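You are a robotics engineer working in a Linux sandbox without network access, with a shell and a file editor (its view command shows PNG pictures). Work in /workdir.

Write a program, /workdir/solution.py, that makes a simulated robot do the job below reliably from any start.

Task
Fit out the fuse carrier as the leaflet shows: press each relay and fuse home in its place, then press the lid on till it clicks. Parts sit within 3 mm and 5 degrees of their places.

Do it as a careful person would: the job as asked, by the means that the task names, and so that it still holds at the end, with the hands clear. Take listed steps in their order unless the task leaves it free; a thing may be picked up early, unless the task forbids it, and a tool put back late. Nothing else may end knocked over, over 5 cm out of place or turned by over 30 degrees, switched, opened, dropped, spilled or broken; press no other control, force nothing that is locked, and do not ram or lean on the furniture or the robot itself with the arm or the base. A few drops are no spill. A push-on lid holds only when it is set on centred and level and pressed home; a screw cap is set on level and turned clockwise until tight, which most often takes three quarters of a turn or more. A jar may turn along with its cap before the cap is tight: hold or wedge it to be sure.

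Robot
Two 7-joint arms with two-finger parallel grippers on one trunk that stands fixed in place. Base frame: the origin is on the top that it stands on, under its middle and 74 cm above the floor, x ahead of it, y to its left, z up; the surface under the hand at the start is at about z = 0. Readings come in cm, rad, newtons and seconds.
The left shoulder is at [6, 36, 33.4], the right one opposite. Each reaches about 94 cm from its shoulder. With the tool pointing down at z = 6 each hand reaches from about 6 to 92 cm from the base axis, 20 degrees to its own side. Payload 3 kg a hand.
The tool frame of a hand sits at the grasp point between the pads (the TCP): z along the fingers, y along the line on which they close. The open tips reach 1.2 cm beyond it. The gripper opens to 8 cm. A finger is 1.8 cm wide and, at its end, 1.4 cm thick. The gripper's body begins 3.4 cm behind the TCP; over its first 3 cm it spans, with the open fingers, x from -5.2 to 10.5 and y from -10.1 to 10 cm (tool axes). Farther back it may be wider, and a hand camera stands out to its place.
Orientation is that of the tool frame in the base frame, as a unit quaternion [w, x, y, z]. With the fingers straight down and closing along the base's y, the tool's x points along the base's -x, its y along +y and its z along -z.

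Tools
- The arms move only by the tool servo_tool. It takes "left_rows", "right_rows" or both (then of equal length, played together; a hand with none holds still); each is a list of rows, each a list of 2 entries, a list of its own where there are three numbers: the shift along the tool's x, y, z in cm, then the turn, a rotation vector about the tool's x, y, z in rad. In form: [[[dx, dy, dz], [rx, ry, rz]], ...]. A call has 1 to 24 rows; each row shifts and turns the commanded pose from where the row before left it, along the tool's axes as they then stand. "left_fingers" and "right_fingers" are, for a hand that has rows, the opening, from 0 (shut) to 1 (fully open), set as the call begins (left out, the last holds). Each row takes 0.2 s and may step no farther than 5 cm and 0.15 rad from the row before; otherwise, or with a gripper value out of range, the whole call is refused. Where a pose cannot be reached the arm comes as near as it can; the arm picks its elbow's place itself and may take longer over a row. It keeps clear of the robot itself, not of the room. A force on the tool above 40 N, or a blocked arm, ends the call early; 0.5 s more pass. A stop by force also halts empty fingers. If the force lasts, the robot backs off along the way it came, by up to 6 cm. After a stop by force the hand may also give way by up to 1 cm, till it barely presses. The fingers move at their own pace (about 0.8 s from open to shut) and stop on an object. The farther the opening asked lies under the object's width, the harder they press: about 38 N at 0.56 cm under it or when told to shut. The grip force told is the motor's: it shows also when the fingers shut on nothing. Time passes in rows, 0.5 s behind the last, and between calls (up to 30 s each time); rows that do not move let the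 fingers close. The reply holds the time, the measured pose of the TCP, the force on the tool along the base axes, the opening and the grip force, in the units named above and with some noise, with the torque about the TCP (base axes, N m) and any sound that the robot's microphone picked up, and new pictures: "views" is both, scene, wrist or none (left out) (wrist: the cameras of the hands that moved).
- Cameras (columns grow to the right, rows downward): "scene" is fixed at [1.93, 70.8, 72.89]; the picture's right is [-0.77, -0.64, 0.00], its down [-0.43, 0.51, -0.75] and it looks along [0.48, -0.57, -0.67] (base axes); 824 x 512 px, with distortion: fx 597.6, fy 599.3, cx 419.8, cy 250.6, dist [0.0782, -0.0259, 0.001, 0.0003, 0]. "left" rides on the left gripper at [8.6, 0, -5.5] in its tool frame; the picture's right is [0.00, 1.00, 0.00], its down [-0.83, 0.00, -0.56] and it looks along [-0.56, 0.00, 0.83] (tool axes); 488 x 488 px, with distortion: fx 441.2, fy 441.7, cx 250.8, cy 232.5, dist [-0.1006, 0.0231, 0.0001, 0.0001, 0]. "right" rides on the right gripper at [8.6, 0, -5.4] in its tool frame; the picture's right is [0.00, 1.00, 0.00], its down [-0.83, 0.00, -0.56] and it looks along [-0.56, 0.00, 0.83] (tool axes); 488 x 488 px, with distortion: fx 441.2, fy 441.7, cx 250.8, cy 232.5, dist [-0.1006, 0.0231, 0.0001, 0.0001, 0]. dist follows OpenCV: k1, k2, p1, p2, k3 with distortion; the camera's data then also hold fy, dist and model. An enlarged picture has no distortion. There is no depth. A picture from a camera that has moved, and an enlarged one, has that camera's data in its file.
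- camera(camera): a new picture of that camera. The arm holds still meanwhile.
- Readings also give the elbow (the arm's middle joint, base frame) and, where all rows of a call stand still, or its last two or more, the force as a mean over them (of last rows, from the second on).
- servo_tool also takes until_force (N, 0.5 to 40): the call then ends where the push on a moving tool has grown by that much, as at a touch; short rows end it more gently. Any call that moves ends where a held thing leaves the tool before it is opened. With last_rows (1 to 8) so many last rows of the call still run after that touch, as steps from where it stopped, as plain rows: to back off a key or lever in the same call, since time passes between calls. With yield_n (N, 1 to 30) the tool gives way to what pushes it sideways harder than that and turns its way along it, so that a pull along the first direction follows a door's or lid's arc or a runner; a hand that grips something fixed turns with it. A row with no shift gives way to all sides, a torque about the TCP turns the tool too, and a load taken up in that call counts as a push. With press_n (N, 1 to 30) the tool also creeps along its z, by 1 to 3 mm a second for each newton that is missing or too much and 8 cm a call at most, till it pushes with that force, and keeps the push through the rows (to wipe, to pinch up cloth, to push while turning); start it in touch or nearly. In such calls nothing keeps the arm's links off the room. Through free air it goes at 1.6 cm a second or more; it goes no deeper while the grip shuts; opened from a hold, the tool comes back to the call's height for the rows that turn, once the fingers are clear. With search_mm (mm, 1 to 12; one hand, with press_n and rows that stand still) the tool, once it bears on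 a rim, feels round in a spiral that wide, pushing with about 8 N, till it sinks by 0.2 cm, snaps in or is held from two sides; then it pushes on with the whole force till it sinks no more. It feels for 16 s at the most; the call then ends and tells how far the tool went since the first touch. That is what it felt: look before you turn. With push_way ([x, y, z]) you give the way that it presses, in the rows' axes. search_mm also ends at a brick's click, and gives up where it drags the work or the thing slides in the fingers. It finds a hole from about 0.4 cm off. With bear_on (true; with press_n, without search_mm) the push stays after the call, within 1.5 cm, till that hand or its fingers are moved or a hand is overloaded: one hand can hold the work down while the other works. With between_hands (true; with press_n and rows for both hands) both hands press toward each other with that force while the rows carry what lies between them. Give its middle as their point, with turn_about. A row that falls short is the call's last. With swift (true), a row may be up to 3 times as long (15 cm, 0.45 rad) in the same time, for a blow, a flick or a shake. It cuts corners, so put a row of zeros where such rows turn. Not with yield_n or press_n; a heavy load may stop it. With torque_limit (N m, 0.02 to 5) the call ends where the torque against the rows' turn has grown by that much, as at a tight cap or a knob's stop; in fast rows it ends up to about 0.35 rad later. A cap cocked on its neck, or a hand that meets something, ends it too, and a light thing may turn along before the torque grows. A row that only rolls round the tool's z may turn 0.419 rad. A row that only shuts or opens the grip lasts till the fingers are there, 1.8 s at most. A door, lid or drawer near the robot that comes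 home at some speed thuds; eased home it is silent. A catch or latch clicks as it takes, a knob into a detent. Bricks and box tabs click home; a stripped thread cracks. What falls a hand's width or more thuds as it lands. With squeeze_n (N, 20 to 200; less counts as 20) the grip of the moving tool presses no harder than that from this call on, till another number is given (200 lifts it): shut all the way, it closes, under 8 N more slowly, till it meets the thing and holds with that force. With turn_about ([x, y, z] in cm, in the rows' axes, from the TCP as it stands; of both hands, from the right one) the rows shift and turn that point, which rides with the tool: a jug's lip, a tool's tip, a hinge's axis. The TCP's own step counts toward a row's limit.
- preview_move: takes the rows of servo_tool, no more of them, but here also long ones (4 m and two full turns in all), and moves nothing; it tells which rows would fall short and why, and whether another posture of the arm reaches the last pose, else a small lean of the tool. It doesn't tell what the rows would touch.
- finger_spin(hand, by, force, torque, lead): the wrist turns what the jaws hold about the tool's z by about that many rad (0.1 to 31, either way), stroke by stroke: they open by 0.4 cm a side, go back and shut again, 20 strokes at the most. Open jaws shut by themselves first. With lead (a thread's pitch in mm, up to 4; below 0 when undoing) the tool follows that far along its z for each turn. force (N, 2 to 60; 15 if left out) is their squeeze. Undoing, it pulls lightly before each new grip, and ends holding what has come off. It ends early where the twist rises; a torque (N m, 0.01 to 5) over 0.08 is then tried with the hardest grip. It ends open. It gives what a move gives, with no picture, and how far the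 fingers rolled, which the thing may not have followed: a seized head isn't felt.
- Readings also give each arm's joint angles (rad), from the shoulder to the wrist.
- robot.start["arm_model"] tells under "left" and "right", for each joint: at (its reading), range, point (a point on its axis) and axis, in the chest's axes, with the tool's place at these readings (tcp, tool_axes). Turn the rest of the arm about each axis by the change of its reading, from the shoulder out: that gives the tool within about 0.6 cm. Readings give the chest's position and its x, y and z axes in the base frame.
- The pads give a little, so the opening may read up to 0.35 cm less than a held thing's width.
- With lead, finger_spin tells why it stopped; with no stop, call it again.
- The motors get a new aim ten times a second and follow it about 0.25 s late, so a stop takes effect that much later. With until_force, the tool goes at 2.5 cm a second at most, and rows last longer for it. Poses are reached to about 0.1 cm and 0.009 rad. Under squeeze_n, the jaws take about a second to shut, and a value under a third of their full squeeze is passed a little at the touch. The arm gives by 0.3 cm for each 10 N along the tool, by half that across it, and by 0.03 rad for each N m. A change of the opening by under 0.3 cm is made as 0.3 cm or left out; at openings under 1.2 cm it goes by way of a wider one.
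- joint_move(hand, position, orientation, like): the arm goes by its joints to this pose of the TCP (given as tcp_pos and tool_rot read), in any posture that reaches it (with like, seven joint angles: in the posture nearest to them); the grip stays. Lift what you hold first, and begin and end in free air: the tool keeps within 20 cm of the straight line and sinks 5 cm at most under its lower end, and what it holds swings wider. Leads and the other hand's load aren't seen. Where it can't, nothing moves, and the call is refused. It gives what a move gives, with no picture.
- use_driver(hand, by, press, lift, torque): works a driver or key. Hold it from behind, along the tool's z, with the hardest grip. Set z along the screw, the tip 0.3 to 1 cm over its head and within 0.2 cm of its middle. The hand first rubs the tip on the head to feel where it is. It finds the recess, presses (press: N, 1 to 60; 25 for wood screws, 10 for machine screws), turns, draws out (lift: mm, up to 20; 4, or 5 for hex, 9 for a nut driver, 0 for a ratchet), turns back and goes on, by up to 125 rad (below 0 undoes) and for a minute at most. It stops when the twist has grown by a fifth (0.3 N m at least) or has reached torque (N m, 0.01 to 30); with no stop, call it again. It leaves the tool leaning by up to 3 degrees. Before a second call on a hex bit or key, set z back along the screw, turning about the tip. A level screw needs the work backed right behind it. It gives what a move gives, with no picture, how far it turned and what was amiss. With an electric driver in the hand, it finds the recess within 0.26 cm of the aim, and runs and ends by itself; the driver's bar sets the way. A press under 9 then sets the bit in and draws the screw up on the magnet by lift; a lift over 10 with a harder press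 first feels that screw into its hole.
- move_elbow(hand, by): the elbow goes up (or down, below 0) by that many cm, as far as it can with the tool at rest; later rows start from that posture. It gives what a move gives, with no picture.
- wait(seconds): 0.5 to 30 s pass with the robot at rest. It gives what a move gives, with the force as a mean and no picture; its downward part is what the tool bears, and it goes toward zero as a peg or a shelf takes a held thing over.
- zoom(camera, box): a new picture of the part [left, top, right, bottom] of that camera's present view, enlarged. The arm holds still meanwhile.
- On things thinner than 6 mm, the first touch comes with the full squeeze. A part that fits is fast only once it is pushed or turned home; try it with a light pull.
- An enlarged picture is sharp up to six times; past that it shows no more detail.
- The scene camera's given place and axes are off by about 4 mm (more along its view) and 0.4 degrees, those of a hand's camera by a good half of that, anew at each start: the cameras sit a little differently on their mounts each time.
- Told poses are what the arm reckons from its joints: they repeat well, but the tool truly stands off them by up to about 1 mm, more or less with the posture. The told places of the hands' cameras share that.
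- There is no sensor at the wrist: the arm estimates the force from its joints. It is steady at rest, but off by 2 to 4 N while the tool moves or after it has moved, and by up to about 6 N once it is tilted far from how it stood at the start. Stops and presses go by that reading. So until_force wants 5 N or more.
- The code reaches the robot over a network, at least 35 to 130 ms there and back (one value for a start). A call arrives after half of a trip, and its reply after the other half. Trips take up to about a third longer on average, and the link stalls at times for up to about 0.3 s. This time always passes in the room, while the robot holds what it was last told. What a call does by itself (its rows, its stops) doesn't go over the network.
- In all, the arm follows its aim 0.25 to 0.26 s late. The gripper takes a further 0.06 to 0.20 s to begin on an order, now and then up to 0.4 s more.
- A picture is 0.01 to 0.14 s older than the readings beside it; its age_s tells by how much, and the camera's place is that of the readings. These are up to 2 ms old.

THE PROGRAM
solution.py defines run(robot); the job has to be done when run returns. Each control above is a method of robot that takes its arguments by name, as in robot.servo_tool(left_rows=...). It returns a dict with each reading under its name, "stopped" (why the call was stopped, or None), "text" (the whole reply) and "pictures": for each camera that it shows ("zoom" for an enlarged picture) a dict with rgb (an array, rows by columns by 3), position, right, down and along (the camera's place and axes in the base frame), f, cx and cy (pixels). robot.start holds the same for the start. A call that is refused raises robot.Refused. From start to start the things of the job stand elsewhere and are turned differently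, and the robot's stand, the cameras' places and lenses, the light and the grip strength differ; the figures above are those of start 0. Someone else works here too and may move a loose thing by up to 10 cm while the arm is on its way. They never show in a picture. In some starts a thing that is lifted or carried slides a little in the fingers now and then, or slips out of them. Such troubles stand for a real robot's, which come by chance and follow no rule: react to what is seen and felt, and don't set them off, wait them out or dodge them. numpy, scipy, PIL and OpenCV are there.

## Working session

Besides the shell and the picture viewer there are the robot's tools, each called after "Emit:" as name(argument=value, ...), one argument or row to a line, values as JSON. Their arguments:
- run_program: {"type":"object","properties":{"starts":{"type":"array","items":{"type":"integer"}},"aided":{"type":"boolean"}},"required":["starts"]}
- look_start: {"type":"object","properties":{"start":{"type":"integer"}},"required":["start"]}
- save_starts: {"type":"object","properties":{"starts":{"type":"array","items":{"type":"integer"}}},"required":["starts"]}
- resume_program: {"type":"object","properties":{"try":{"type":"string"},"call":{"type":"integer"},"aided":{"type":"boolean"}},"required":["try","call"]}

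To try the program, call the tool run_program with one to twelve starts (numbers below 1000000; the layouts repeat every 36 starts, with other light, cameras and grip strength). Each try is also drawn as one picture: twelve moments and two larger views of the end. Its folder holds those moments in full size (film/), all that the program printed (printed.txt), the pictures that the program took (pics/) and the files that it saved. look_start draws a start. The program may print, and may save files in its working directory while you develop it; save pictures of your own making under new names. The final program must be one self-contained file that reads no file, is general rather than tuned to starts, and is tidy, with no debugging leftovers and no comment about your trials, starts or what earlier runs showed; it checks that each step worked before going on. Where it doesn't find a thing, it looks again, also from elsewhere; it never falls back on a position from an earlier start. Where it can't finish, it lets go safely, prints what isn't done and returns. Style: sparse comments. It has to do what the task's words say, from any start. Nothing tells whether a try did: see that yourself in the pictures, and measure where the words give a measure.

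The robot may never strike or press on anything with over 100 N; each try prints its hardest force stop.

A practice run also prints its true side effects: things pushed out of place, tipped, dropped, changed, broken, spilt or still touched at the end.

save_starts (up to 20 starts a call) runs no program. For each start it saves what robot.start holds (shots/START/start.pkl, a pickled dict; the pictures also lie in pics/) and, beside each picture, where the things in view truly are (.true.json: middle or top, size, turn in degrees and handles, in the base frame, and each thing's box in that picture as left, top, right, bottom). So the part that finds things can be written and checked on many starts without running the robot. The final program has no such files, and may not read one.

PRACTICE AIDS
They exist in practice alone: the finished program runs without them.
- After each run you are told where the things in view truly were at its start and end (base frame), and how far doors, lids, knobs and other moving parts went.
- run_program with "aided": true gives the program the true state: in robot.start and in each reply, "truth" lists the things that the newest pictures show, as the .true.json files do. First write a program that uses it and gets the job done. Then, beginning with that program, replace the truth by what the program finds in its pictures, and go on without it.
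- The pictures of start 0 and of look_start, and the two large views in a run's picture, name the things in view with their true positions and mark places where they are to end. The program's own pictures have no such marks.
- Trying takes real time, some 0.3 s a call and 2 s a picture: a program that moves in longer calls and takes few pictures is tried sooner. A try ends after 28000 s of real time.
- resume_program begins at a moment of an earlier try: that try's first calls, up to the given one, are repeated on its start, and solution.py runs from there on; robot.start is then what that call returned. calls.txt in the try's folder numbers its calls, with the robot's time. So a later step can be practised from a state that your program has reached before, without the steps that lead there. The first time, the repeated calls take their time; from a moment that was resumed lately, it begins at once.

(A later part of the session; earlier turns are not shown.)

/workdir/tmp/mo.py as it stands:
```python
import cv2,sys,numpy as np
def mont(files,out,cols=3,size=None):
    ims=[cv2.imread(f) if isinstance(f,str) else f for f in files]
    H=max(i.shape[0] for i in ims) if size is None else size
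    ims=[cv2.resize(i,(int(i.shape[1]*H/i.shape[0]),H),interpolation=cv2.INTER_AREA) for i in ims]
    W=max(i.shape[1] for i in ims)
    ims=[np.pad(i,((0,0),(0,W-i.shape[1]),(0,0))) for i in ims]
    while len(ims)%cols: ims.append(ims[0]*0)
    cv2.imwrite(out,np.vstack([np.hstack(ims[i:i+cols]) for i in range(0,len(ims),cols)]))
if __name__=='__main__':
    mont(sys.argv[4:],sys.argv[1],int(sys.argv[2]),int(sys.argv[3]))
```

```bash
cd /workdir; cat src/e_parts.py src/f_fixed.py
```

```text
# ---------------------------------------------------------------- the parts

BENCH_BACK = -6.5


def blade(material, root, across, width, length, tip, taper):
    outline = [(-width, 0), (-width, taper - length), (-tip, -length), (tip, -length), (width, taper - length), (width, 0)]
    return material, [np.array([*root, z]) + across * s / 2 for s, z in outline], 0.04


class Part:
    """A relay or fuse. Its frame lies under its body, z up, and is the socket's frame once it is seated."""

    def __init__(self, kind, colour, label, seat):
        self.kind, self.colour, self.name = kind, colour, f'{colour} {label} {kind}'
        self.seat = shift(*seat)
        self.pose, self.view, self.leads, self.seated = None, None, [], False
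        if kind == 'relay':
            self.half, self.height, self.pins = np.array([1.4, 1.4]), 2.6, 1.1
            boxes = [(colour, (-1.39, -1.39, 0.26), (1.39, 1.39, 2.6), 0.12),
                     ('black', (-1.4, -1.4, 0), (1.4, 1.4, 0.26), 0.05)]
            blades = [blade('brass', root, across, 0.64, 1.11, 0.36, 0.24)
                      for root, across in (((0.84, 0), Y), ((-0.84, 0), X), ((0, 0.84), X), ((0, -0.84), X))]
            self.turns = [turn(Z, a) for a in (0, 90, 180, 270)]
            self.twins = [BASE]
            self.rests = [turn(Y, 90) @ T for T in self.turns] + [BASE, turn(Y, 180)]
        else:
            self.half, self.height, self.pins = np.array([0.45, 1.46]), 2.16, 1.24
            boxes = [(colour, (-0.385, -1.415, 0), (0.385, 1.415, 1.88), 0.14),
                     (colour, (-0.45, -1.46, 1.83), (0.45, 1.46, 2.165), 0.08)]
            blades = [blade('silver', (0, y), Y, 0.82, 1.24, 0.54, 0.26) for y in (-0.83, 0.83)]
            self.turns = self.twins = [BASE, turn(Z, 180)]
            self.rests = [turn(Y, 90), turn(X, 90), BASE, turn(Y, 180)]
        self.attitudes = np.array([(turn(Z, yaw) @ rest)[:3, :3] for rest in self.rests for yaw in range(0, 360, 15)])
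        self.shape = Shape(boxes, blades)
        self.middle = np.array([0, 0, (boxes[0][1][2] + self.height) / 2])
        self.corners = np.array([(x * self.half[0], y * self.half[1], z) for x in (-1, 1) for y in (-1, 1) for z in (0, self.height)]
                                + [point for _, outline, _ in blades for point in outline[2:4]])
        self.grips = seat_grips(self)
        self.skin = np.r_[self.corners, self.shape.edges[0][::3], self.shape.faces[0][::2]]

    def solids(self, T):
        return [block(T, (*-self.half, 0), (*self.half, self.height)),
                block(T, self.corners[8:].min(0) - 0.1, self.corners[8:].max(0) * [1, 1, 0] + 0.1)]

    def blobs(self, view, keen=False):
        """Pixel centres of patches with this part's colour and about its size; if keen, also of any unknown thing of its size."""
        mask = view.likeness(self.colour) > 0.5
        if self.colour == 'grey':
            mask &= np.abs(view.rgb.max(2) / view.brightness() - 1.13) < 0.33
        found = view.patches(mask, 0.9 if self.colour in ('grey', 'yellow') else 0.35, 1.2)
        if keen and self.kind == 'relay':
            found += [pixel for pixel in view.patches(view.strange(), 1.2, 3.5)
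                      if all(np.linalg.norm(pixel - old) > 0.5 * view.scale(view.at_height(pixel, 1.5)) for old in found)]
        return found

    def floors(self, view, pixel, supports):
        """The heights on which a part around that pixel may be lying, the highest first."""
        around = np.array([(x, y, 0) for x in (-0.7, 0.7) for y in (-0.7, 0.7)])
        heights = sorted({0.0, *(top_of(solid) for solid in supports)}, reverse=True)
        return [z for z in heights if z in terrain(view.at_height(pixel, z + self.half[0]) + around, supports)] or [0.0]

    def spots(self, view, supports, keen=False):
        """Points on the bench where this part may be, the likeliest first."""
        found = []
        for pixel in self.blobs(view, keen)[:14]:
            floor = self.floors(view, pixel, supports)[0]
            point = view.at_height(pixel, floor + self.half[0])
            if point[0] > BENCH_BACK and view.shows(point[None])[0]:
                score = self.laid(view, self.attitudes, pixel, floor)[1].max()
                if keen and score < 0.5:
                    T, rating = self.locate(view, pixel, supports)
                    score, point = rating + 0.2, apply(T, self.middle)
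                if score > 0.5 and all(np.linalg.norm(point - old) > 1.5 for _, old in found):
                    found.append((score, point))
        return [point for _, point in sorted(found, key=lambda f: -f[0])]

    def locate(self, view, pixel, supports):
        """The pose of the loose part around that pixel, and how well it explains the picture."""
        fits = []
        for floor in self.floors(view, pixel, supports):
            seeds = distinct(*self.laid(view, self.attitudes, pixel, floor), 6, 35)
            fits += [self.settle([view], T, self.lying(T)) for T in self.rummage(view, seeds, floor, 0.0)]
        best, rating = max(fits, key=lambda fit: fit[1])
        room = self.room(best, supports)
        if room > 1.5:
            return best, rating
        leaning = [self.settle([view], T, self.leaning(T, supports)) for T in self.rummage(view, [best] + seeds, floor, 0.27)]
        bar = rating + np.interp(room, (-0.3, 0.1), (-0.1, 0.15))
        leaning = [fit for fit in leaning if fit[1] > bar and abs(self.room(fit[0], supports)) < 0.5]
        return max(leaning, key=lambda fit: fit[1], default=(best, rating))

    def laid(self, view, R, pixels, floor):
        """Poses with those rotations that lie on the floor behind those pixels, and their scores."""
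        poses = np.tile(BASE, (len(R), 1, 1))
        poses[:, :3, :3], pixels = R, np.broadcast_to(pixels, (len(R), 2))
        poses[:, :3, 3] = view.at_height(pixels, floor - (R[:, 2] @ (self.corners - self.middle).T).min(1)) - R @ self.middle
        return poses, self.shape.score(view, poses)[0]

    def rummage(self, view, seeds, floor, tilt):
        """The best few poses that a random search finds from the seeds."""
        rng, found = np.random.default_rng(0), []
        for T in seeds:
            for sigma in (1.0, 0.7, 0.4):
                jitter = rng.normal(0, sigma, (50, 5)) * (np.arange(50) > 0)[:, None]
                R = Rotation.from_rotvec(jitter[:, :3] * [tilt, tilt, 0.15]).as_matrix() @ T[:3, :3]
                pixels = view.project(apply(T, self.middle)) + jitter[:, 3:] * 0.28 * view.scale(T[:3, 3])
                poses, scores = self.laid(view, R, pixels, floor)
                T = poses[scores.argmax()]
            found.append((T, scores.max()))
        return distinct(*map(np.array, zip(*found)), 3, 10)

    def room(self, T, solids):
        points = apply(T, self.skin)
        return min((distance(points, solid).min() for solid in solids), default=9.0)

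    def levelled(self, T):
        """The pose T turned onto the nearest face and set on the bench."""
        up = T[:3, np.abs(T[2, :3]).argmax()]
        T = pose(apply(T, self.middle), cv2.Rodrigues(np.cross(up * np.sign(up[2]), Z))[0] @ T[:3, :3]) @ pose(-self.middle)
        return shift(z=-apply(T, self.corners)[:, 2].min()) @ T

    def lying(self, T):
        """A prior for a part that lies flat at the height of T."""
        up, floor = T[2, :3], apply(T, self.corners)[:, 2].min()
        return lambda P: np.r_[(P[2, :3] - up) / 0.02, (apply(P, self.corners)[:, 2].min() - floor) / 0.1]

    def leaning(self, T, supports):
        """A prior for a part that is turned about as T is and touches the bench and a support."""
        about_there, floor = near(T, 3.0, 14), apply(T, self.corners)[:, 2].min()
        close = [solid for solid in supports if self.room(T, [solid]) < 2]
        return lambda P: np.r_[about_there(P), (apply(P, self.corners)[:, 2].min() - floor) / 0.15, self.room(P, close) / 0.3]

    def squared(self, grasp):
        """The pose in the tool frame that the part takes between the pads when it is gripped about so."""
        across = grasp[:3, np.abs(grasp[1, :2]).argmax()]
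        grasp = pose(grasp[:3, 3], cv2.Rodrigues(np.cross(across * np.sign(across[1]), Y))[0] @ grasp[:3, :3])
        return shift(y=-apply(grasp, self.middle)[1]) @ grasp

    def in_hand(self, view, tool, grasp, doubt=0.06):
        """The pose in the tool frame of the part that was last held so and may have slid, and its rating."""
        steps = np.array(list(itertools.product(np.linspace(-0.9, 0.9, 7), np.linspace(-0.9, 0.9, 7), np.linspace(-32, 32, 9))))
        guesses = np.array([shift(x, 0, z) @ turn(Y, angle) @ grasp for x, z, angle in steps])
        scores = self.shape.score(view, tool @ guesses)[0] - np.abs(steps) @ [0.3, 0.3, 0.01]
        held, fits = near(tool, (0.4, doubt, 0.4), (1.2, 7, 1.2)), []
        for guess, bonus in ((grasp, 0.08), (guesses[scores.argmax()], 0.0)):
            T, rating = self.settle([view], tool @ guess, lambda P: held(P @ inv(guess)), (0.3, 0.25, 0.18, 0.12, 0.08, 0.06), 0)
            fits.append((inv(tool) @ T, rating + bonus))
        return max(fits, key=lambda fit: fit[1])

    def in_socket(self, view, seat):
        """The pose of the part if it is in that socket, home or not, and its rating."""
        fits = [self.settle([view], T, near(T, (0.15, 0.15, 0.12), 3), pins=0) for T in (seat, shift(z=0.5) @ seat)]
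        return max(fits, key=lambda fit: fit[1])

    def stripe(self, view, poses):
        """For each way round that a relay could be, how much its white stripe speaks for it."""
        line = np.linspace((-1.05, -0.9, self.height), (-1.05, 0.9, self.height), 9)
        points = np.array([apply(T, line) for T in poses])
        if self.kind != 'relay' or unit(view.eye - points[0, 0]) @ poses[0, :3, 2] < 0.3 or view.shows(points).mean(1).min() < 0.5:
            return 0.0
        white = np.median(view.sample(view.rgb.min(2), view.project(points)), axis=1)
        return 12 * np.clip(white / np.median(white) - 1.06, 0, 0.2)

    def settle(self, views, T, prior, reaches=(0.5, 0.35, 0.25, 0.18, 0.12, 0.08), pins=1):
        """Refines the pose T and rates it from 0 to about 1; a relay's stripe and pins vote on which way round it is."""
        T, _ = self.shape.fit(views, T, prior, reaches[:2])
        poses = np.array([T @ way for way in self.turns])
        votes = sum(pins * self.shape.score(view, poses)[0] + self.stripe(view, poses) for view in views)
        way = self.turns[votes.argmax()] if self.kind == 'relay' and votes.max() > votes[0] + 0.5 * (1 - pins) else BASE
        T, support = self.shape.fit(views, T @ way, lambda P: prior(P @ inv(way)), reaches[2:])
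        score, area = np.mean([self.shape.score(view, T[None]) for view in views], 0)[:, 0]
        return T, score / (area + 4 * self.half[0] + 3) + 0.8 * support


def top_of(solid):
    T, half, radius = solid
    return round(inv(T)[2, 3] + half[2] + radius, 1)


def terrain(points, supports):
    """The height of the bench or of the level support at each point."""
    heights = np.zeros(len(points))
    for solid in supports:
        over = distance(points * [1, 1, 0] + Z * inv(solid[0])[2, 3], solid) <= 0
        heights[over] = np.maximum(heights[over], top_of(solid))
    return heights


def distinct(poses, scores, count, degrees):
    """The best few poses whose z axes differ by more than that angle."""
    chosen, scores = [], scores.copy()
    while len(chosen) < count and np.isfinite(scores).any():
        chosen.append(poses[scores.argmax()])
        scores[poses[:, :3, 2] @ chosen[-1][:3, 2] > np.cos(np.radians(degrees))] = -np.inf
    return chosen


def make_parts():
    relays = [('yellow', 'FUEL', 0.0), ('green', 'FAN', 4.6), ('grey', 'HORN', -4.6)]
    fuses = [('blue', '60 A', 0.0), ('red', '50 A', 4.6), ('orange', '40 A', -4.6)]
    return ([Part('relay', colour, label, (2.4, y)) for colour, label, y in relays]
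            + [Part('fuse', colour, label, (-2.8, y)) for colour, label, y in fuses])


# ---------------------------------------------------------------- carrier, lid and leaflet

class Lettering:
    """White words on a dark top: (ink centre x, ink centre y, box centre y, length, ink area) each."""

    def __init__(self, words, letter, half):
        self.words, self.letter, self.half = np.array(words), letter, half

    @staticmethod
    def rectified(view, T, half, pitch, blur=0.0):
        a, b = (np.arange(-round(h / pitch), round(h / pitch) + 1) * pitch for h in half)
        points = apply(T, np.stack(np.meshgrid(a, b, [0], indexing='ij'), -1)[:, :, 0])
        key = 'ink', round(blur * view.scale(T[:3, 3]), 1)
        if key not in view.maps:
            view.maps[key] = cv2.GaussianBlur(view.rgb.min(2), (0, 0), max(key[1], 0.1))
        return view.sample(view.maps[key], view.project(points)), points, a, b

    def template(self, pitch):
        a, b = (np.arange(-round(h / pitch), round(h / pitch) + 1) * pitch for h in self.half)
        return sum(np.outer(ramp(np.abs(a - x) - self.letter / 2, pitch, -pitch), ramp(np.abs(b - y) - length / 2, pitch, -pitch))
                   for x, _, y, length, _ in self.words).astype(np.float32)

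    def match(self, view, T, reach, pitch, yaws):
        """The best correlation of the words within reach of T, and the pose that gives it."""
        best, template = (-1.0, T), self.template(pitch)
        for yaw in yaws:
            turned = T @ turn(Z, yaw)
            image, points, _, _ = self.rectified(view, turned, np.add(self.half, reach), pitch, 0.5 * pitch)
            valid = cv2.resize(view.shows(points[1::3, 1::3] + 0.1 * Z).astype(np.float32), image.shape[::-1]) > 0.5
            if valid.sum() < 50:
                continue
            image = np.where(valid, image, np.percentile(image[valid], 25)) + 6 * (np.indices(valid.shape).sum(0) % 2)
            fit = cv2.matchTemplate(image.astype(np.float32), template, cv2.TM_CCOEFF_NORMED)
            offset = (np.array(np.unravel_index(fit.argmax(), fit.shape)) - np.array(fit.shape) // 2) * pitch
            if fit.max() > best[0]:
                best = fit.max(), turned @ shift(*offset)
        return best

    def search(self, views, z):
        """The pose of a level top at height z that shows in one of the views, or None."""
        found = [(*self.match(view, pose(view.at_height(view.size / 2, z)), 26, 0.25, range(0, 360, 6)), view) for view in views]
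        for fit, T, view in sorted(found, key=lambda f: -f[0])[:3]:
            T = self.match(view, T, 0.6, 0.1, np.arange(-4, 4.1))[1]
            T, count = self.read(view, T, near(T, (1, 1, 0.05), (0.1, 0.1, 5)))
            if fit > 0.45 and count >= 5:
                return T
        return None

    def read(self, view, T, prior):
        """Refines the pose T from the ink centres of the words in full view; also tells how many these are."""
        count = 0
        for _ in range(4):
            model, seen = [], []
            for x, y, middle, length, area in self.words:
                half = self.letter / 2 + 0.3, length / 2 + 0.16
                image, points, a, b = self.rectified(view, T @ shift(x, middle), half, 0.03)
                if not view.shows(points[::4, ::8] + 0.1 * Z).all():
                    continue
                dark, bright = np.percentile(image, (15, 95))
                ink = ramp(image, dark + 0.15 * (bright - dark), bright)
                if bright > 1.35 * dark and 0.6 < ink.sum() * 0.03 ** 2 / area < 1.7 and ink[[0, -1]].mean() < 0.12:
                    model.append((x, y, 0))
                    seen.append(view.project(apply(T, (x + ink.sum(1) @ a / ink.sum(), middle + ink.sum(0) @ b / ink.sum(), 0))))
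            count = len(model)
            if not count:
                break
            sigma = 0.012 * view.scale(T[:3, 3]) + 0.05
            fit = least_squares(lambda d: np.r_[(view.project(apply(nudged(T, d), model)) - seen).ravel() / sigma, prior(nudged(T, d))],
                                np.zeros(6), loss='soft_l1', f_scale=2.0, x_scale=[1, 1, 1, 0.1, 0.1, 0.1])
            T = nudged(T, fit.x)
        return T, count


CARRIER_TOP = 4.4
CARRIER_WORDS = Lettering([(-4.07, -4.53, -4.56, 1.55, 0.47), (-4.07, 0.10, 0.04, 1.55, 0.5), (-4.07, 4.695, 4.64, 1.55, 0.5),
                           (0.335, -4.605, -4.57, 2.02, 0.7), (0.335, 0.07, 0.02, 1.98, 0.63), (0.335, 4.607, 4.63, 1.5, 0.53)],
                          0.56, (5.0, 7.3))
LID_TOP, LID_HANDLE, LID_SKIRT = 4.4, 1.8, 1.3
LID_WORDS = Lettering([(s * 3.23, s * y, s * middle, length, area) for s in (1, -1) for y, middle, length, area in
                       ((-3.05, -3.07, 3.0, 1.25), (-0.3, -0.33, 1.96, 0.82), (2.68, 2.75, 3.58, 1.39))], 0.68, (5.0, 7.3))
LEAFLET_LEAN = turn(Y, 29.5)


def carrier_solids(T):
    """The carrier, whose frame is the middle of its top, with its plate and bolts."""
    return ([block(T, (-5.15, -7.53, -4.4), (5.15, 7.53, 0)), block(T, (-5.6, -7.85, -4.4), (5.6, 7.85, -1.3)),
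             block(T, (-6.75, -10.4, -5), (6.75, 10.4, -3.8))]
            + [block(T @ shift(x, y), (-0.3, -0.3, -5), (0.3, 0.3, -3.5), 0.25) for x in (-5.72, 5.72) for y in (-9.38, 9.38)])


def rack_solids(T):
    """The two racks, which are fixed to the bench on either side of the carrier."""
    return [block(T @ shift(-3.8, 23.5), (-2.6, -9.55, -5), (2.6, 9.55, -2.7)),
            block(T @ shift(-6.7, -23.5), (-1.8, -8.95, -5), (1.8, 8.95, -2.6))]


def lid_solids(T):
    """The lid, whose frame is the middle of its top, and its handle."""
    return [block(T, (-5.5, -7.9, -LID_TOP), (5.5, 7.9, 0)), block(T, (-0.6, -2.9, 0), (0.6, 2.9, LID_HANDLE))]


def leaflet_solids(T):
    """The leaflet, whose frame is the middle of its front edge: front sheet, foot and back."""
    return [block(T @ LEAFLET_LEAN, (0.1, -21, 0), (2.5, 21, 30.5), 0.3), block(T, (0, -21, 0), (19.3, 21, 0.1), 0.2),
            block(T, (14, -21, 0), (19.3, 21, 26.5))]


def find_leaflet(views):
    """The pose of the leaflet, from the paper inside and the bench outside the edges of its front sheet, or None."""
    def rate(guesses, inset):
        along, up = np.linspace(-19, 19, 20), np.linspace(2, 16, 8)
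        rim = [np.r_[np.c_[0 * along, along, 0 * along + d], np.c_[0 * up, 0 * up + 21 - d, up], np.c_[0 * up, 0 * up + d - 21, up]]
               for d in (inset, -inset)]
        points = apply(LEAFLET_LEAN, np.concatenate(rim)) @ about('z', guesses[:, 2]).swapaxes(1, 2) + guesses[:, None] * [1, 1, 0]
        total = 0
        for view in views:
            pixels = view.project(points)
            paper = view.sample(view.likeness('paper') - 0.7 * view.likeness('wood'), pixels).reshape(len(guesses), 2, -1)
            total += ((paper[:, 0] - paper[:, 1]) * view.inside(pixels).reshape(paper.shape).all(1)).sum(1)
        return total

    best = np.array([45.0, 0, 0])
    for span, steps, inset in (((21, 40, 0.75), (22, 21, 21), 1.6), ((2, 6, 0.08), (9, 17, 9), 0.7), ((0.6, 1.2, 0.03), (9, 9, 9), 0.3)):
        guesses = best + np.array(list(itertools.product(*(np.linspace(-s, s, n) for s, n in zip(span, steps)))))
        scores = rate(guesses, inset)
        best = guesses[scores > scores.max() - 0.3].mean(0) if inset < 1 else guesses[scores.argmax()]
    return flat(*best[:2], np.degrees(best[2])) if scores.max() > 20 else None
```

```bash
cd /workdir; cat dev/dbg.py; cat res.sh lg.sh; cat tmp/ed.py; cat dev/rv.py; cat dev/off.py; ls runs | tail -12
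```

```text
import pickle, os, time
np.set_printoptions(precision=2, suppress=True, linewidth=170)
PICS = []
TRUTH = {}
CALLS = [0]
def trace(rig, name, a, o):
    CALLS[0] += 1
    for t in o.get('truth') or []: TRUTH[t['name']] = t
    if name == 'preview_move' and 'fall short' in o['text'] and ('no clear' in o['text'] or sum(len(v) for v in a.values()) > 1): print('   PV', o['text'][:300])
    if name in ('zoom', 'camera', 'preview_move', 'wait'): return
    hs = [h for h in HANDS if h + '_rows' in a or a.get('hand') == h] or HANDS
    kw = {k.split('_')[0] if 'fing' not in k else 'f': (round(float(v), 2)) for k, v in a.items() if not k.endswith('_rows') and k not in ('hand', 'position', 'orientation', 'like', 'push_way')}
    snd = [l for l in o['text'].split('\n') if l.strip() and not l.startswith(('left_', 'right_', 'time_s', 'stops so far', 'chest', 'left joints', 'right joints', 'stopped'))]
    for h in hs:
        print(f"  [{o['time_s']:.0f}] {name[:2]} {h[0]} {kw or ''}", o[h + '_tcp_pos'], 'F', o[h + '_force'], 'g', o[h + '_finger_gap'], (o['stopped'] or '')[:90], '|'.join(snd)[:300])
def seen(rig, hand, picture, view):
    view.n = len(PICS); PICS.append(None)
    view.meta = dict(hand=hand, tool=rig.tool(hand), gap=rig.gap(hand), mount=rig.mount[hand], gains=np.mean(rig.tints[hand] or [1.0], 0), screens=view.screens, pic={k: v for k, v in picture.items() if k != 'rgb'})
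    cv2.imwrite(f'v{view.n:03d}.png', picture['rgb'][:, :, ::-1]); pickle.dump(view.meta, open(f'v{view.n:03d}.pkl', 'wb'))
def report(tag, job, part, view, T, rating):
    im = np.clip(view.rgb, 0, 255).astype(np.uint8)[:, :, ::-1].copy()
    p, a, _, _, cr = part.shape.outline(view, T)
    for u, v, c in zip(view.project(apply(T, p - .06 * a)), view.project(apply(T, p + .06 * a)), cr):
        cv2.line(im, tuple((u * 16).astype(int)), tuple((v * 16).astype(int)), (255, 255, 0) if c else (255, 0, 255), 1, cv2.LINE_AA, 4)
    cv2.putText(im, f'{view.n} {tag} {rating:.2f}', (5, 34), 0, 1.2, (0, 0, 255), 3)
    cv2.imwrite(f'r{view.n:03d}_{tag}.jpg', im)
    pickle.dump(dict(tag=tag, colour=part.colour, T=T, rating=rating, grasp=job.grasp, pose=part.pose, truth=[t for n, t in TRUTH.items() if n.startswith(part.colour)]), open(f'r{view.n:03d}_{tag}.pkl', 'wb'))
    c = apply(T, [0, 0, (part.height - part.pins) / 2]); tr = [t for n, t in TRUTH.items() if n.startswith(part.colour)]
    s = f"   #{view.n} {tag} {part.colour} r{rating:.2f} {c} tilt {np.degrees(np.arccos(T[2, 2])):.0f}"
    if tr: s += f" | err {c - tr[0]['centre']} tilt {tr[0]['tilt']}"
    if job.holder and tag == 'held':
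        D = inv(job.grasp) @ inv(job.tool(job.holder)) @ T; s += f" | slid {D[:3, 3]} {np.degrees(rotvec(D))}"
    print(s)
def _wrap(cls, name):
    f = getattr(cls, name)
    def g(self, *a, **k):
        t = time.process_time()
        if not name.startswith('plan'): print(f'== {name}', *[x.name for x in a if hasattr(x, 'name')])
        r = f(self, *a, **k)
        if name == 'plan_pick': print(f'   plan_pick {time.process_time() - t:.1f}s', r and (r.hand, round(r.cost, 1), r.goal[:3, 3], round(np.degrees(np.arccos(-r.goal[2, 2]))), round(r.opening, 1)))
        elif name.startswith('plan'): print(f'   {name} {time.process_time() - t:.1f}s', (r.hand, round(r.cost, 1), r.move, r.goal[:3, 2]) if name == 'plan_drag' and r else '')
        return r
    setattr(cls, name, g)
for _n in 'survey find press_home put_lid_back pick_up drag put_down hand_over insert take_lid press_lid plan_pick plan_drag plan_meeting plan_put_down'.split(): _wrap(Job, _n)

KEEP = 'things carrier lid holder grasp width mount tints camera load exits clutter failures lid_home closed sights'.split()
def snapshot(job):
    st = {k: v for k, v in job.robot.start.items() if k not in ('pictures', 'text', 'truth')}
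    st['pictures'] = {h: {k: (v if k != 'rgb' else np.zeros((len(v), 1))) for k, v in job.lens[h].items()} for h in HANDS}
    d = dict(start=st, state={k: v for k, v in job.state.items() if k not in ('pictures', 'text', 'truth')}, job={k: getattr(job, k) for k in KEEP},
             parts=[(p.pose, p.leads, p.seated) for p in job.parts], held=job.held and job.held.colour, calls=CALLS[0], pics=len(PICS))
    pickle.dump(d, open(f's{CALLS[0]:04d}.pkl', 'wb')); print(f'-- call {CALLS[0]}')
class Proxy:
    def __init__(s, r, start): s.r = r; s.start = start
    def __getattr__(s, k): return getattr(s.r, k)
def restore(robot, d):
    j = Job(Proxy(robot, d['start'])); j.state.update(d['state']); j.__dict__.update(d['job'])
    for p, x in zip(j.parts, d['parts']):
        p.pose, p.leads, p.seated = x
        if p.colour == d['held']: j.held = p
    CALLS[0] = d['calls']; PICS[:] = [None] * d['pics']
    return j

PATIENCE = 2000
_call = Rig.call
def _capped(self, name, **a):
    if self.state['time_s'] > 2600: raise SystemError('dev cap')
    return _call(self, name, **a)
Rig.call = _capped
_fit = Job.fit
def _fit2(self, part):
    self._t0 = self.state['time_s']; return _fit(self, part)
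Job.fit = _fit2
_snap = snapshot
def snapshot(job):
    _snap(job); job._n = getattr(job, '_n', [])[-12:] + [job.state['time_s']]
    if len(job._n) > 12 and job._n[-1] - job._n[0] < 60: raise DeadEnd('dev: spinning')
#!/bin/sh
# ./res.sh RUN CALL [tN]: build that resumes from snapshot; dev/tN.py may define go(job)
cd /workdir
python - "$@" <<'X'
import sys,glob,base64,zlib
f=glob.glob(f'runs/{int(sys.argv[1]):03d}_*/s{int(sys.argv[2]):04d}.pkl'); f=[x for x in f if len(sys.argv)<5 or sys.argv[4] in x]; print(f); assert len(f)==1
b=base64.b64encode(zlib.compress(open(f[0],'rb').read())).decode()
open('dev/_res.py','w').write(f"BLOB={b!r}\nimport base64,zlib\ndef go(job):\n    try: job.close()\n    except (Setback, DeadEnd) as e: print('Giving up',e)\n    job.finish()\n"+(open(f'dev/{sys.argv[3]}.py').read() if len(sys.argv)>3 and sys.argv[3]!='-' else '')+"\ndef run(robot):\n    go(restore(robot,pickle.loads(zlib.decompress(base64.b64decode(BLOB)))))\n")
X
./mk.sh _res
#!/bin/sh
# ./lg.sh RUNDIRPREFIX : condensed log
for d in runs/$1*; do echo "#### $d"; grep -v '^  \[' $d/printed.txt | grep -v '^-- call\|^== find\|^   plan_meet\|^   plan_put\|again2' | sed 's/np.float64//g; s/array//g' | cut -c1-${2:-150}; done
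def sub(f,a,b,n=1):
    s=open(f).read(); assert s.count(a)>=1,(f,a); open(f,'w').write(s.replace(a,b) if n==0 else s.replace(a,b,n))
def between(f,a,b,new):
    s=open(f).read(); i=s.index(a); j=s.index(b,i) if b else len(s); open(f,'w').write(s[:i]+new+s[j:])
A,B,C,D,P,F,G,S,I,J=['/workdir/src/'+n+'.py' for n in 'a_math b_kin c_rig d_vision e_parts f_fixed g_grips h_scout i_plan j_job'.split()]
exec(open('/workdir/dev/vis.py').read())
def rundir(r): return _g.glob(f'/workdir/runs/{r}*')[0]
def rview(d,n):
    m=pickle.load(open(f'{d}/v{n:03d}.pkl','rb')); pic=dict(m['pic']); pic['rgb']=cv2.imread(f'{d}/v{n:03d}.png')[:,:,::-1].copy()
    v=View(pic,m['mount'],m['gains']); v.screens=m['screens']; v.meta=m; return v
def rjob(d,call):
    s=pickle.load(open(f'{d}/s{call:04d}.pkl','rb'))
    class R: start=s['start']
    j=Job(R()); j.state.update(s['state']); j.__dict__.update(s['job'])
    for p,x in zip(j.parts,s['parts']):
        p.pose,p.leads,p.seated=x
        if p.colour==s['held']: j.held=p
    return j
def report(*a): pass
exec(open('/workdir/dev/vis.py').read())
FX=pickle.load(open('/workdir/tmp/fixed.pkl','rb')); FITS=pickle.load(open('/workdir/tmp/fits.pkl','rb'))
class Fake:
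    def __init__(s,n): s.start=start(n)
def world(s):
    j=Job(Fake(s)); r=FX[s]; j.note_carrier(flat(*r['C'][:2,3],0,4.4)); j.note_lid(r['L']); j.things['leaflet']=leaflet_solids(r['F']); j.clutter=5
    for p in j.parts:
        c=[f for f in FITS if f[0]==s and f[1]==p.colour and f[2] is not None]
        if c: j.note(p,max(c,key=lambda f:f[3]-.02*abs(f[5])-.3*f[4])[2])
    return j
021_start0
022_start0
023_start3
023_start5
023_start9
024_start5
025_start1
025_start11
025_start13
025_start2
025_start5
025_start9
```

```bash
cd /workdir; ls shots/5 shots/5/pics shots/9/pics; python tmp/mo.py tmp/m.png 2 824 shots/5/pics/*scene.png shots/9/pics/*scene.png; cat tmp/g5.py; cat tmp/h1.py; cat dev/t22.py
```

```text
shots/5:
pics
start.pkl

shots/5/pics:
000_left.json
000_left.png
000_left.true.json
000_right.json
000_right.png
000_right.true.json
000_scene.json
000_scene.png
000_scene.true.json

shots/9/pics:
000_left.json
000_left.png
000_left.true.json
000_right.json
000_right.png
000_right.true.json
000_scene.json
000_scene.png
000_scene.true.json
exec(open('/workdir/dev/off.py').read())
out=[]
for s in range(int(sys.argv[1]),36,2):
    j=world(s)
    for p in j.parts:
        if p.pose is None: print(s,p.colour,'nopose'); continue
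        t=time.process_time(); k=j.plan_pick(p); d=None
        if k is None or k.cost>8:
            d=j.plan_drag(p)
            print(s,p.colour,p.leads[0],'tilt',round(np.degrees(np.arccos(p.pose[2,2]))),'pick',k and round(k.cost,1),'drag',d and (d.hand,round(float(d.cost),1),d.move[:2],d.goal[:3,2]),round(time.process_time()-t,1),flush=True)
        out.append((s,p.colour,k and k.cost,d is not None))
        j.note(p,j.socket(p))
pickle.dump(out,open(f'tmp/g5_{sys.argv[1]}.pkl','wb'))
exec(open('/workdir/dev/off.py').read())
def top(j,centre,half=22,px=480,z=None):
    g=np.linspace(half,-half,px); P=np.stack(np.meshgrid(centre[0]+g,centre[1]+g,indexing='ij'),-1)
    im=np.full((px,px,3),235,np.uint8)
    for zz,col in ((12,(215,200,200)),(6,(190,170,170)),(0.3,(130,130,130)),(1.5,(90,90,90)),(4,(50,50,50))):
        pts=np.c_[P.reshape(-1,2),np.full(px*px,zz)]
        m=np.zeros(px*px,bool)
        for s in j.scenery([p.name for p in j.parts])[2:]: m|=distance(pts,s)<0
        im[m.reshape(px,px)]=col
    C=dict(red=(0,0,255),orange=(0,128,255),yellow=(0,220,220),green=(0,160,0),blue=(255,0,0),grey=(200,120,200))
    to=lambda p:np.c_[(centre[1]+half-p[:,1]),(centre[0]+half-p[:,0])]*px/2/half
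    for p in j.parts:
        if p.pose is None: continue
        cv2.polylines(im,[cv2.convexHull(to(apply(p.pose,p.corners)).astype(np.int32))],True,C[p.colour],1)
        cv2.fillPoly(im,[cv2.convexHull(to(apply(p.pose,p.corners[:8])).astype(np.int32))],C[p.colour])
    return im
if __name__=='__main__':
  ims=[]
  for s,c in ((1,'red'),(2,'orange'),(11,'green'),(13,'orange'),(14,'blue'),(17,'red'),(20,'blue'),(9,'orange')):
    j=world(s)
    for p in j.parts:
        if p.colour==c: break
        j.note(p,j.socket(p))
    im=top(j,p.leads[0],18,380); cv2.putText(im,f'{s} {c}',(5,20),0,.7,(0,0,255),2); ims.append(im)
  mont(ims,'tmp/m.png',4)
def run(robot):
    j=Job(robot); rng=np.random.default_rng(0); out=[]
    for h in HANDS: j.line(h, shift(z=max(40 - j.tool(h)[2, 3], 0.1)) @ j.tool(h), gap=4.4)
    def probe(h,n,lo,hi,tag):
        for _ in range(n):
            for _ in range(200):
                T=hand_down(rng.uniform(lo,hi),rng.uniform(0,360),rng.uniform(-20,30))
                ch=j.chain[h]; q=ch.postures(T)
                if not len(q): continue
                g=clearance(*ch.balls(q,j.hand(h)),j.solids(h)[2:]).max()
                if -1.5<g<4.9: break
            D=inv(j.tool(h))@T
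            t=robot.preview_move(**{h+'_rows':[[D[:3,3].tolist(),rotvec(D).tolist()]]})['text']
            out.append(dict(tag=tag,h=h,T=T,text=t,q=j.joints(h),qo=j.joints(OTHER[h])))
    j.park('right'); j.travel('left',hand_down((32,0,36),-60))
    probe('left',120,(6,-40,2),(26,-10,24),'other0')
    j.swing('right',np.array([-1.5,-0.3,0.6,2.3,0.1,1.2,0.0])); j.swing('right',np.array([-2.1,-0.05,1.25,2.3,0,1.0,0.0])); print(j.joints('right'),j.tool('right'))
    probe('left',120,(6,-40,2),(26,-10,24),'other1')
    probe('left',120,(-2,-14,2),(18,16,20),'post')
    probe('left',100,(2,14,2),(24,50,20),'own')
    pickle.dump(out,open('probe.pkl','wb'))
    print(*sorted({''.join(c for c in o['text'] if not c.isdigit())[:330] for o in out})[:14],sep='\n')
```

```bash
cd /workdir; grep -n "== drag" runs/025_start9/printed.txt | head; awk '/== drag/{c++} c>=1' runs/025_start9/printed.txt | head -120 | cut -c1-330
```

```text
256:== drag blue 60 A fuse
325:== drag red 50 A fuse
392:== drag orange 40 A fuse
403:== drag orange 40 A fuse
414:== drag orange 40 A fuse
434:== drag orange 40 A fuse
445:== drag orange 40 A fuse
456:== drag orange 40 A fuse
475:== drag orange 40 A fuse
493:== drag orange 40 A fuse
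== drag blue 60 A fuse
  [378] se r {'f': 0.0} [31.13, 1.84, 20.07] F [-1.5, -0.5, 0.2] g 0.0  
  [380] jo r  [32.2, 4.42, 9.42] F [-0.6, 0.9, 0.6] g 0.0  
   #58 again blue r0.94 [32.54  4.94  0.33] tilt 76 | err [-0.06  0.14 -0.27] tilt 77
   #58 again2 blue r0.95 [32.52  4.97  0.28] tilt 77 | err [-0.08  0.17 -0.32] tilt 77
  [381] se r  [32.13, 4.53, 9.43] F [-2.4, -0.7, 0.6] g 0.0  
  [385] se r {'until': 10.0} [32.19, 4.63, 2.97] F [-2.4, -0.7, 0.4] g 0.0  
  [386] se r {'press': 7.0} [32.23, 4.64, 2.67] F [-1.4, -1.8, 6.4] g 0.0  
  [390] se r {'press': 7.0} [34.03, 11.47, 2.11] F [-0.3, -2.1, 7.3] g 0.0  
  [391] se r  [33.94, 11.4, 9.13] F [-1.2, 0.7, 0.8] g 0.0  
  [392] se r  [34.1, 11.51, 9.42] F [-1.1, -0.8, 0.3] g 0.0  
-- call 305
== find blue 60 A fuse
  [393] jo r  [36.38, 9.94, 19.98] F [-1.5, -0.6, -0.6] g 0.0  
   #60 examine blue r1.06 [34.13 10.12  0.39] tilt 90 | err [ 0.13 -0.08 -0.01] tilt 87
== pick_up blue 60 A fuse
   plan_pick 0.6s ('right', np.float64(2.6), array([33.88,  9.8 ,  1.55]), 15, np.float64(4.5))
  [396] se r {'f': 0.56} [36.38, 9.97, 19.96] F [-1.5, -0.6, -0.5] g 4.56  
  [399] jo r  [35.06, 11.31, 8.53] F [-1.3, 0.9, -0.3] g 4.56  
   #61 again blue r0.98 [34.08 10.25  0.42] tilt 89 | err [0.08 0.05 0.02] tilt 87
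   #61 again2 blue r0.99 [34.1  10.28  0.45] tilt 89 | err [0.1  0.08 0.05] tilt 87
   plan_pick 0.4s ('right', np.float64(2.3), array([33.85,  9.95,  1.6 ]), 16, np.float64(4.5))
  [401] se r {'f': 0.56} [34.99, 11.5, 8.55] F [0.0, 0.9, -0.2] g 4.56  
  [404] se r {'until': 10.0} [33.91, 9.99, 1.68] F [0.4, -0.8, 0.2] g 4.56  
  [405] se r {'f': 0.0} [33.9, 9.99, 1.69] F [0.5, -0.6, 0.4] g 2.82  
  [407] se r  [34.98, 11.46, 8.56] F [0.0, 0.2, -0.4] g 2.82  
-- call 319
   #62 held blue r0.79 [35.18 11.75  7.29] tilt 88 | err [-0.02  0.05 -0.01] tilt 87 | slid [ 0.04 -0.    0.01] [-0.07 -1.52  0.1 ]
== hand_over blue 60 A fuse
   plan_meeting 0.5s 
  [411] jo r  [13.72, 1.17, 26.47] F [0.2, -0.4, 2.7] g 2.82  
  [413] jo r  [30.5, -25.01, 10.71] F [-0.7, 0.8, 1.4] g 2.72  
  [416] jo r  [33.52, -0.89, 23.12] F [-1.0, -2.3, 4.9] g 2.72  
   #63 held blue r0.33 [32.87  0.14 22.28] tilt 18 | err [-0.03 -0.16  0.18] tilt 12 | slid [ 0.12  0.02 -0.09] [0.05 3.16 0.02]
  [418] se l {'f': 0.28} [32.76, 69.7, 34.34] F [-1.2, -3.2, 1.6] g 2.21  
  [422] jo l  [49.47, 33.24, 30.54] F [0.2, -2.3, -0.8] g 2.21  
  [424] jo l  [31.81, 1.99, 30.66] F [-1.9, 0.1, -1.0] g 2.21  
   #64 offer blue r0.98 [32.97  0.27 22.19] tilt 17 | err [ 0.07 -0.13  0.09] tilt 12
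  [426] se l  [31.82, 2.35, 29.42] F [-1.3, -0.3, 0.7] g 2.21  
  [429] se l {'until': 10.0} [32.73, 0.6, 23.81] F [-0.7, -0.5, 0.9] g 2.21  
  [430] se l {'f': 0.0} [32.69, 0.64, 23.78] F [-1.9, 1.4, 1.3] g 0.82  
  [431] se r {'f': 0.54} [33.5, -0.86, 23.11] F [-1.4, -3.1, 4.5] g 4.32  
  [432] se r  [36.98, -6.92, 23.3] F [-2.5, -3.2, 5.5] g 4.32  
-- call 340
   #65 held blue r0.65 [33.03  0.18 22.11] tilt 17 | err [ 0.03 -0.12 -0.09] tilt 13 | slid [ 0.01 -0.   -0.1 ] [ 1.01 -0.19 -0.01]
== insert blue 60 A fuse
  [436] jo r  [36.14, -19.44, 29.54] F [-1.4, -3.4, 4.0] g 4.32  
  [440] jo r  [32.76, -69.76, 34.33] F [-0.6, -2.3, 3.0] g 4.32  
  [442] jo l  [27.05, -6.97, 11.43] F [-1.3, -2.4, 1.3] g 0.82  
   #66 held blue r0.44 [27.03 -7.04  9.71] tilt 0 | err [-0.07  0.16 -0.09] tilt 4 | slid [-0.01  0.02 -0.01] [-0.35 -0.2   0.15]
   carrier left 5 [29.98 -6.97  4.35] [ 0.03  0.01 -0.24]
  [445] se l  [27.29, -6.81, 10.87] F [-1.9, -1.4, 0.4] g 0.82  
  [446] se l  [27.13, -7.0, 8.08] F [-0.5, -1.6, -0.7] g 0.82  
  [448] se l  [27.2, -6.88, 8.09] F [-0.8, -1.7, -0.7] g 0.82  
  [451] se l {'press': 8.0} [27.27, -6.86, 7.13] F [-0.7, 0.4, 7.0] g 0.78  
  [453] se l {'press': 28.0} [27.23, -6.85, 6.59] F [-4.3, 9.4, 28.6] g 0.78  heard: snap
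  [455] se l {'f': 0.15} [27.2, -6.84, 6.59] F [-1.2, -2.1, -0.7] g 1.19  
  [456] se l  [27.18, -6.88, 10.28] F [-1.0, -1.2, 0.0] g 1.19  
  [457] se l  [27.21, -6.84, 11.43] F [-2.3, -1.0, 0.7] g 1.19  
   #68 seated blue r0.95 [27.2  -6.93  4.81] tilt 1 | err [-0.    0.07 -0.09] tilt 0
-- call 363
-- call 363
== find red 50 A fuse
  [460] jo l  [18.73, -24.85, 19.82] F [-1.0, -4.8, -0.1] g 1.19  
  [461] se l {'f': 0.0} [18.73, -24.85, 19.82] F [-1.3, -4.7, -0.2] g 0.0  
   #70 examine red r1.19 [ 15.46 -24.52   0.38] tilt 90 | err [-0.04  0.08 -0.02] tilt 87
== pick_up red 50 A fuse
   plan_pick 0.1s None
   plan_drag 2.4s ('left', np.float64(2.4), array([0. , 8.5, 0. ]), array([-0.14, -0.38, -0.91]))
== drag red 50 A fuse
  [465] se l {'f': 0.0} [18.73, -24.85, 19.82] F [-1.1, -4.6, -0.3] g 0.0  
  [468] jo l  [15.84, -25.11, 9.26] F [-0.9, -1.0, 2.2] g 0.0  
   #71 again red r0.93 [ 15.48 -24.63   0.2 ] tilt 88 | err [-0.02 -0.03 -0.2 ] tilt 87
   #71 again2 red r0.86 [ 15.53 -24.48   0.38] tilt 90 | err [ 0.03  0.12 -0.02] tilt 87
  [469] se l  [15.87, -25.11, 9.23] F [-0.7, -0.9, 2.2] g 0.0  
  [472] se l {'until': 10.0} [15.99, -25.1, 2.78] F [-0.9, -1.6, 1.5] g 0.0  
  [474] se l {'press': 7.0} [15.99, -25.12, 2.35] F [-1.3, -1.7, 4.9] g 0.0  
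  [478] se l {'press': 7.0} [16.09, -16.71, 2.32] F [-1.1, -3.8, 8.6] g 0.0  
  [480] se l  [16.03, -16.7, 9.04] F [-0.5, -3.0, 2.4] g 0.0  
-- call 380
== find red 50 A fuse
  [482] jo l  [18.31, -15.19, 19.84] F [-1.7, -0.6, -0.7] g 0.0  
   #73 examine red r0.87 [ 15.55 -15.9    0.41] tilt 90 | err [0.05 0.2  0.01] tilt 87
== pick_up red 50 A fuse
   plan_pick 0.4s ('left', np.float64(3.0), array([ 15.87, -16.16,   1.58]), 15, np.float64(4.5))
  [485] se l {'f': 0.56} [18.31, -15.18, 19.86] F [-1.8, -0.5, -0.7] g 4.49  
  [489] jo l  [14.34, -15.04, 8.6] F [-1.2, -1.7, 0.3] g 4.49  
   #74 again red r0.99 [ 15.5  -15.99   0.34] tilt 90 | err [ 0.    0.11 -0.06] tilt 87
   #74 again2 red r0.99 [ 15.46 -15.96   0.39] tilt 90 | err [-0.04  0.14 -0.01] tilt 87
   plan_pick 0.4s ('left', np.float64(2.7), array([ 15.79, -16.21,   1.54]), 15, np.float64(4.5))
  [491] se l {'f': 0.56} [15.77, -16.23, 8.55] F [-2.6, -0.8, -1.6] g 4.49  
  [494] se l {'until': 10.0} [15.77, -16.25, 1.54] F [-1.7, -0.4, -0.1] g 4.49  
  [495] se l {'f': 0.0} [15.76, -16.24, 1.54] F [-1.7, -0.5, -0.1] g 2.82  
  [497] se l  [15.72, -16.21, 8.56] F [-0.6, -0.5, 0.5] g 2.82  
-- call 394
   #75 held red r0.83 [ 15.42 -16.06   7.33] tilt 89 | err [ 0.02 -0.06 -0.07] tilt 87 | slid [ 0.07 -0.03  0.09] [-0.1  -1.32  0.16]
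== hand_over red 50 A fuse
   plan_meeting 0.5s 
  [500] jo l  [20.4, -10.91, 20.62] F [-1.7, -0.9, -1.5] g 2.82  
  [504] jo l  [25.74, 2.82, 13.81] F [0.5, -4.2, -0.4] g 2.82  
  [507] jo l  [33.49, 0.72, 23.15] F [0.5, -3.0, 2.4] g 2.82  
   #76 held red r0.67 [32.93 -0.22 22.49] tilt 15 | err [-0.07 -0.02 -0.01] tilt 13 | slid [0.04 0.01 0.05] [-0.09  0.05  0.2 ]
  [509] se r {'f': 0.28} [32.79, -69.74, 34.33] F [-0.9, -2.0, 2.8] g 2.21  
  [512] jo r  [49.43, -33.25, 30.87] F [-0.2, -1.7, 1.4] g 2.21  
  [514] jo r  [31.85, -2.16, 30.84] F [-0.7, -1.0, -0.4] g 2.21  
   #77 offer red r1.12 [32.95 -0.14 22.52] tilt 15 | err [-0.05  0.06  0.02] tilt 13
  [517] se r  [32.04, -1.85, 29.79] F [-1.9, -0.5, 0.2] g 2.21  
  [520] se r {'until': 10.0} [32.79, -0.45, 24.14] F [-1.5, -1.4, 0.7] g 2.21  
  [521] se r {'f': 0.0} [32.78, -0.47, 24.14] F [-1.8, -1.4, 0.6] g 0.82  
  [522] se l {'f': 0.54} [33.46, 0.68, 23.1] F [1.3, -3.5, 2.5] g 4.32  
  [523] se l  [36.9, 6.82, 23.27] F [0.0, -3.5, 2.6] g 4.32  
-- call 415
   #78 held red r0.76 [32.96 -0.06 22.49] tilt 14 | err [-0.04  0.04 -0.01] tilt 13 | slid [ 0.02 -0.03 -0.04] [-1.17 -0.54  0.02]
== insert red 50 A fuse
  [529] jo l  [32.73, 69.68, 34.32] F [0.1, -3.0, 1.0] g 4.32  
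  [532] jo r  [27.21, -2.35, 11.26] F [-0.8, -0.7, 0.6] g 0.82  
   #79 held red r0.80 [27.23 -2.35  9.57] tilt 0 | err [-0.07 -0.05 -0.03] tilt 2 | slid [-0.01 -0.02 -0.01] [-0.03  0.27  0.05]
   carrier right 4 [30.02 -7.03  4.43] [ 0.06 -0.15  0.56]
  [534] se r  [27.17, -2.45, 10.9] F [-0.7, -1.1, 0.9] g 0.82  
  [536] se r  [27.17, -2.49, 8.1] F [-1.2, -0.6, -0.2] g 0.82  
```

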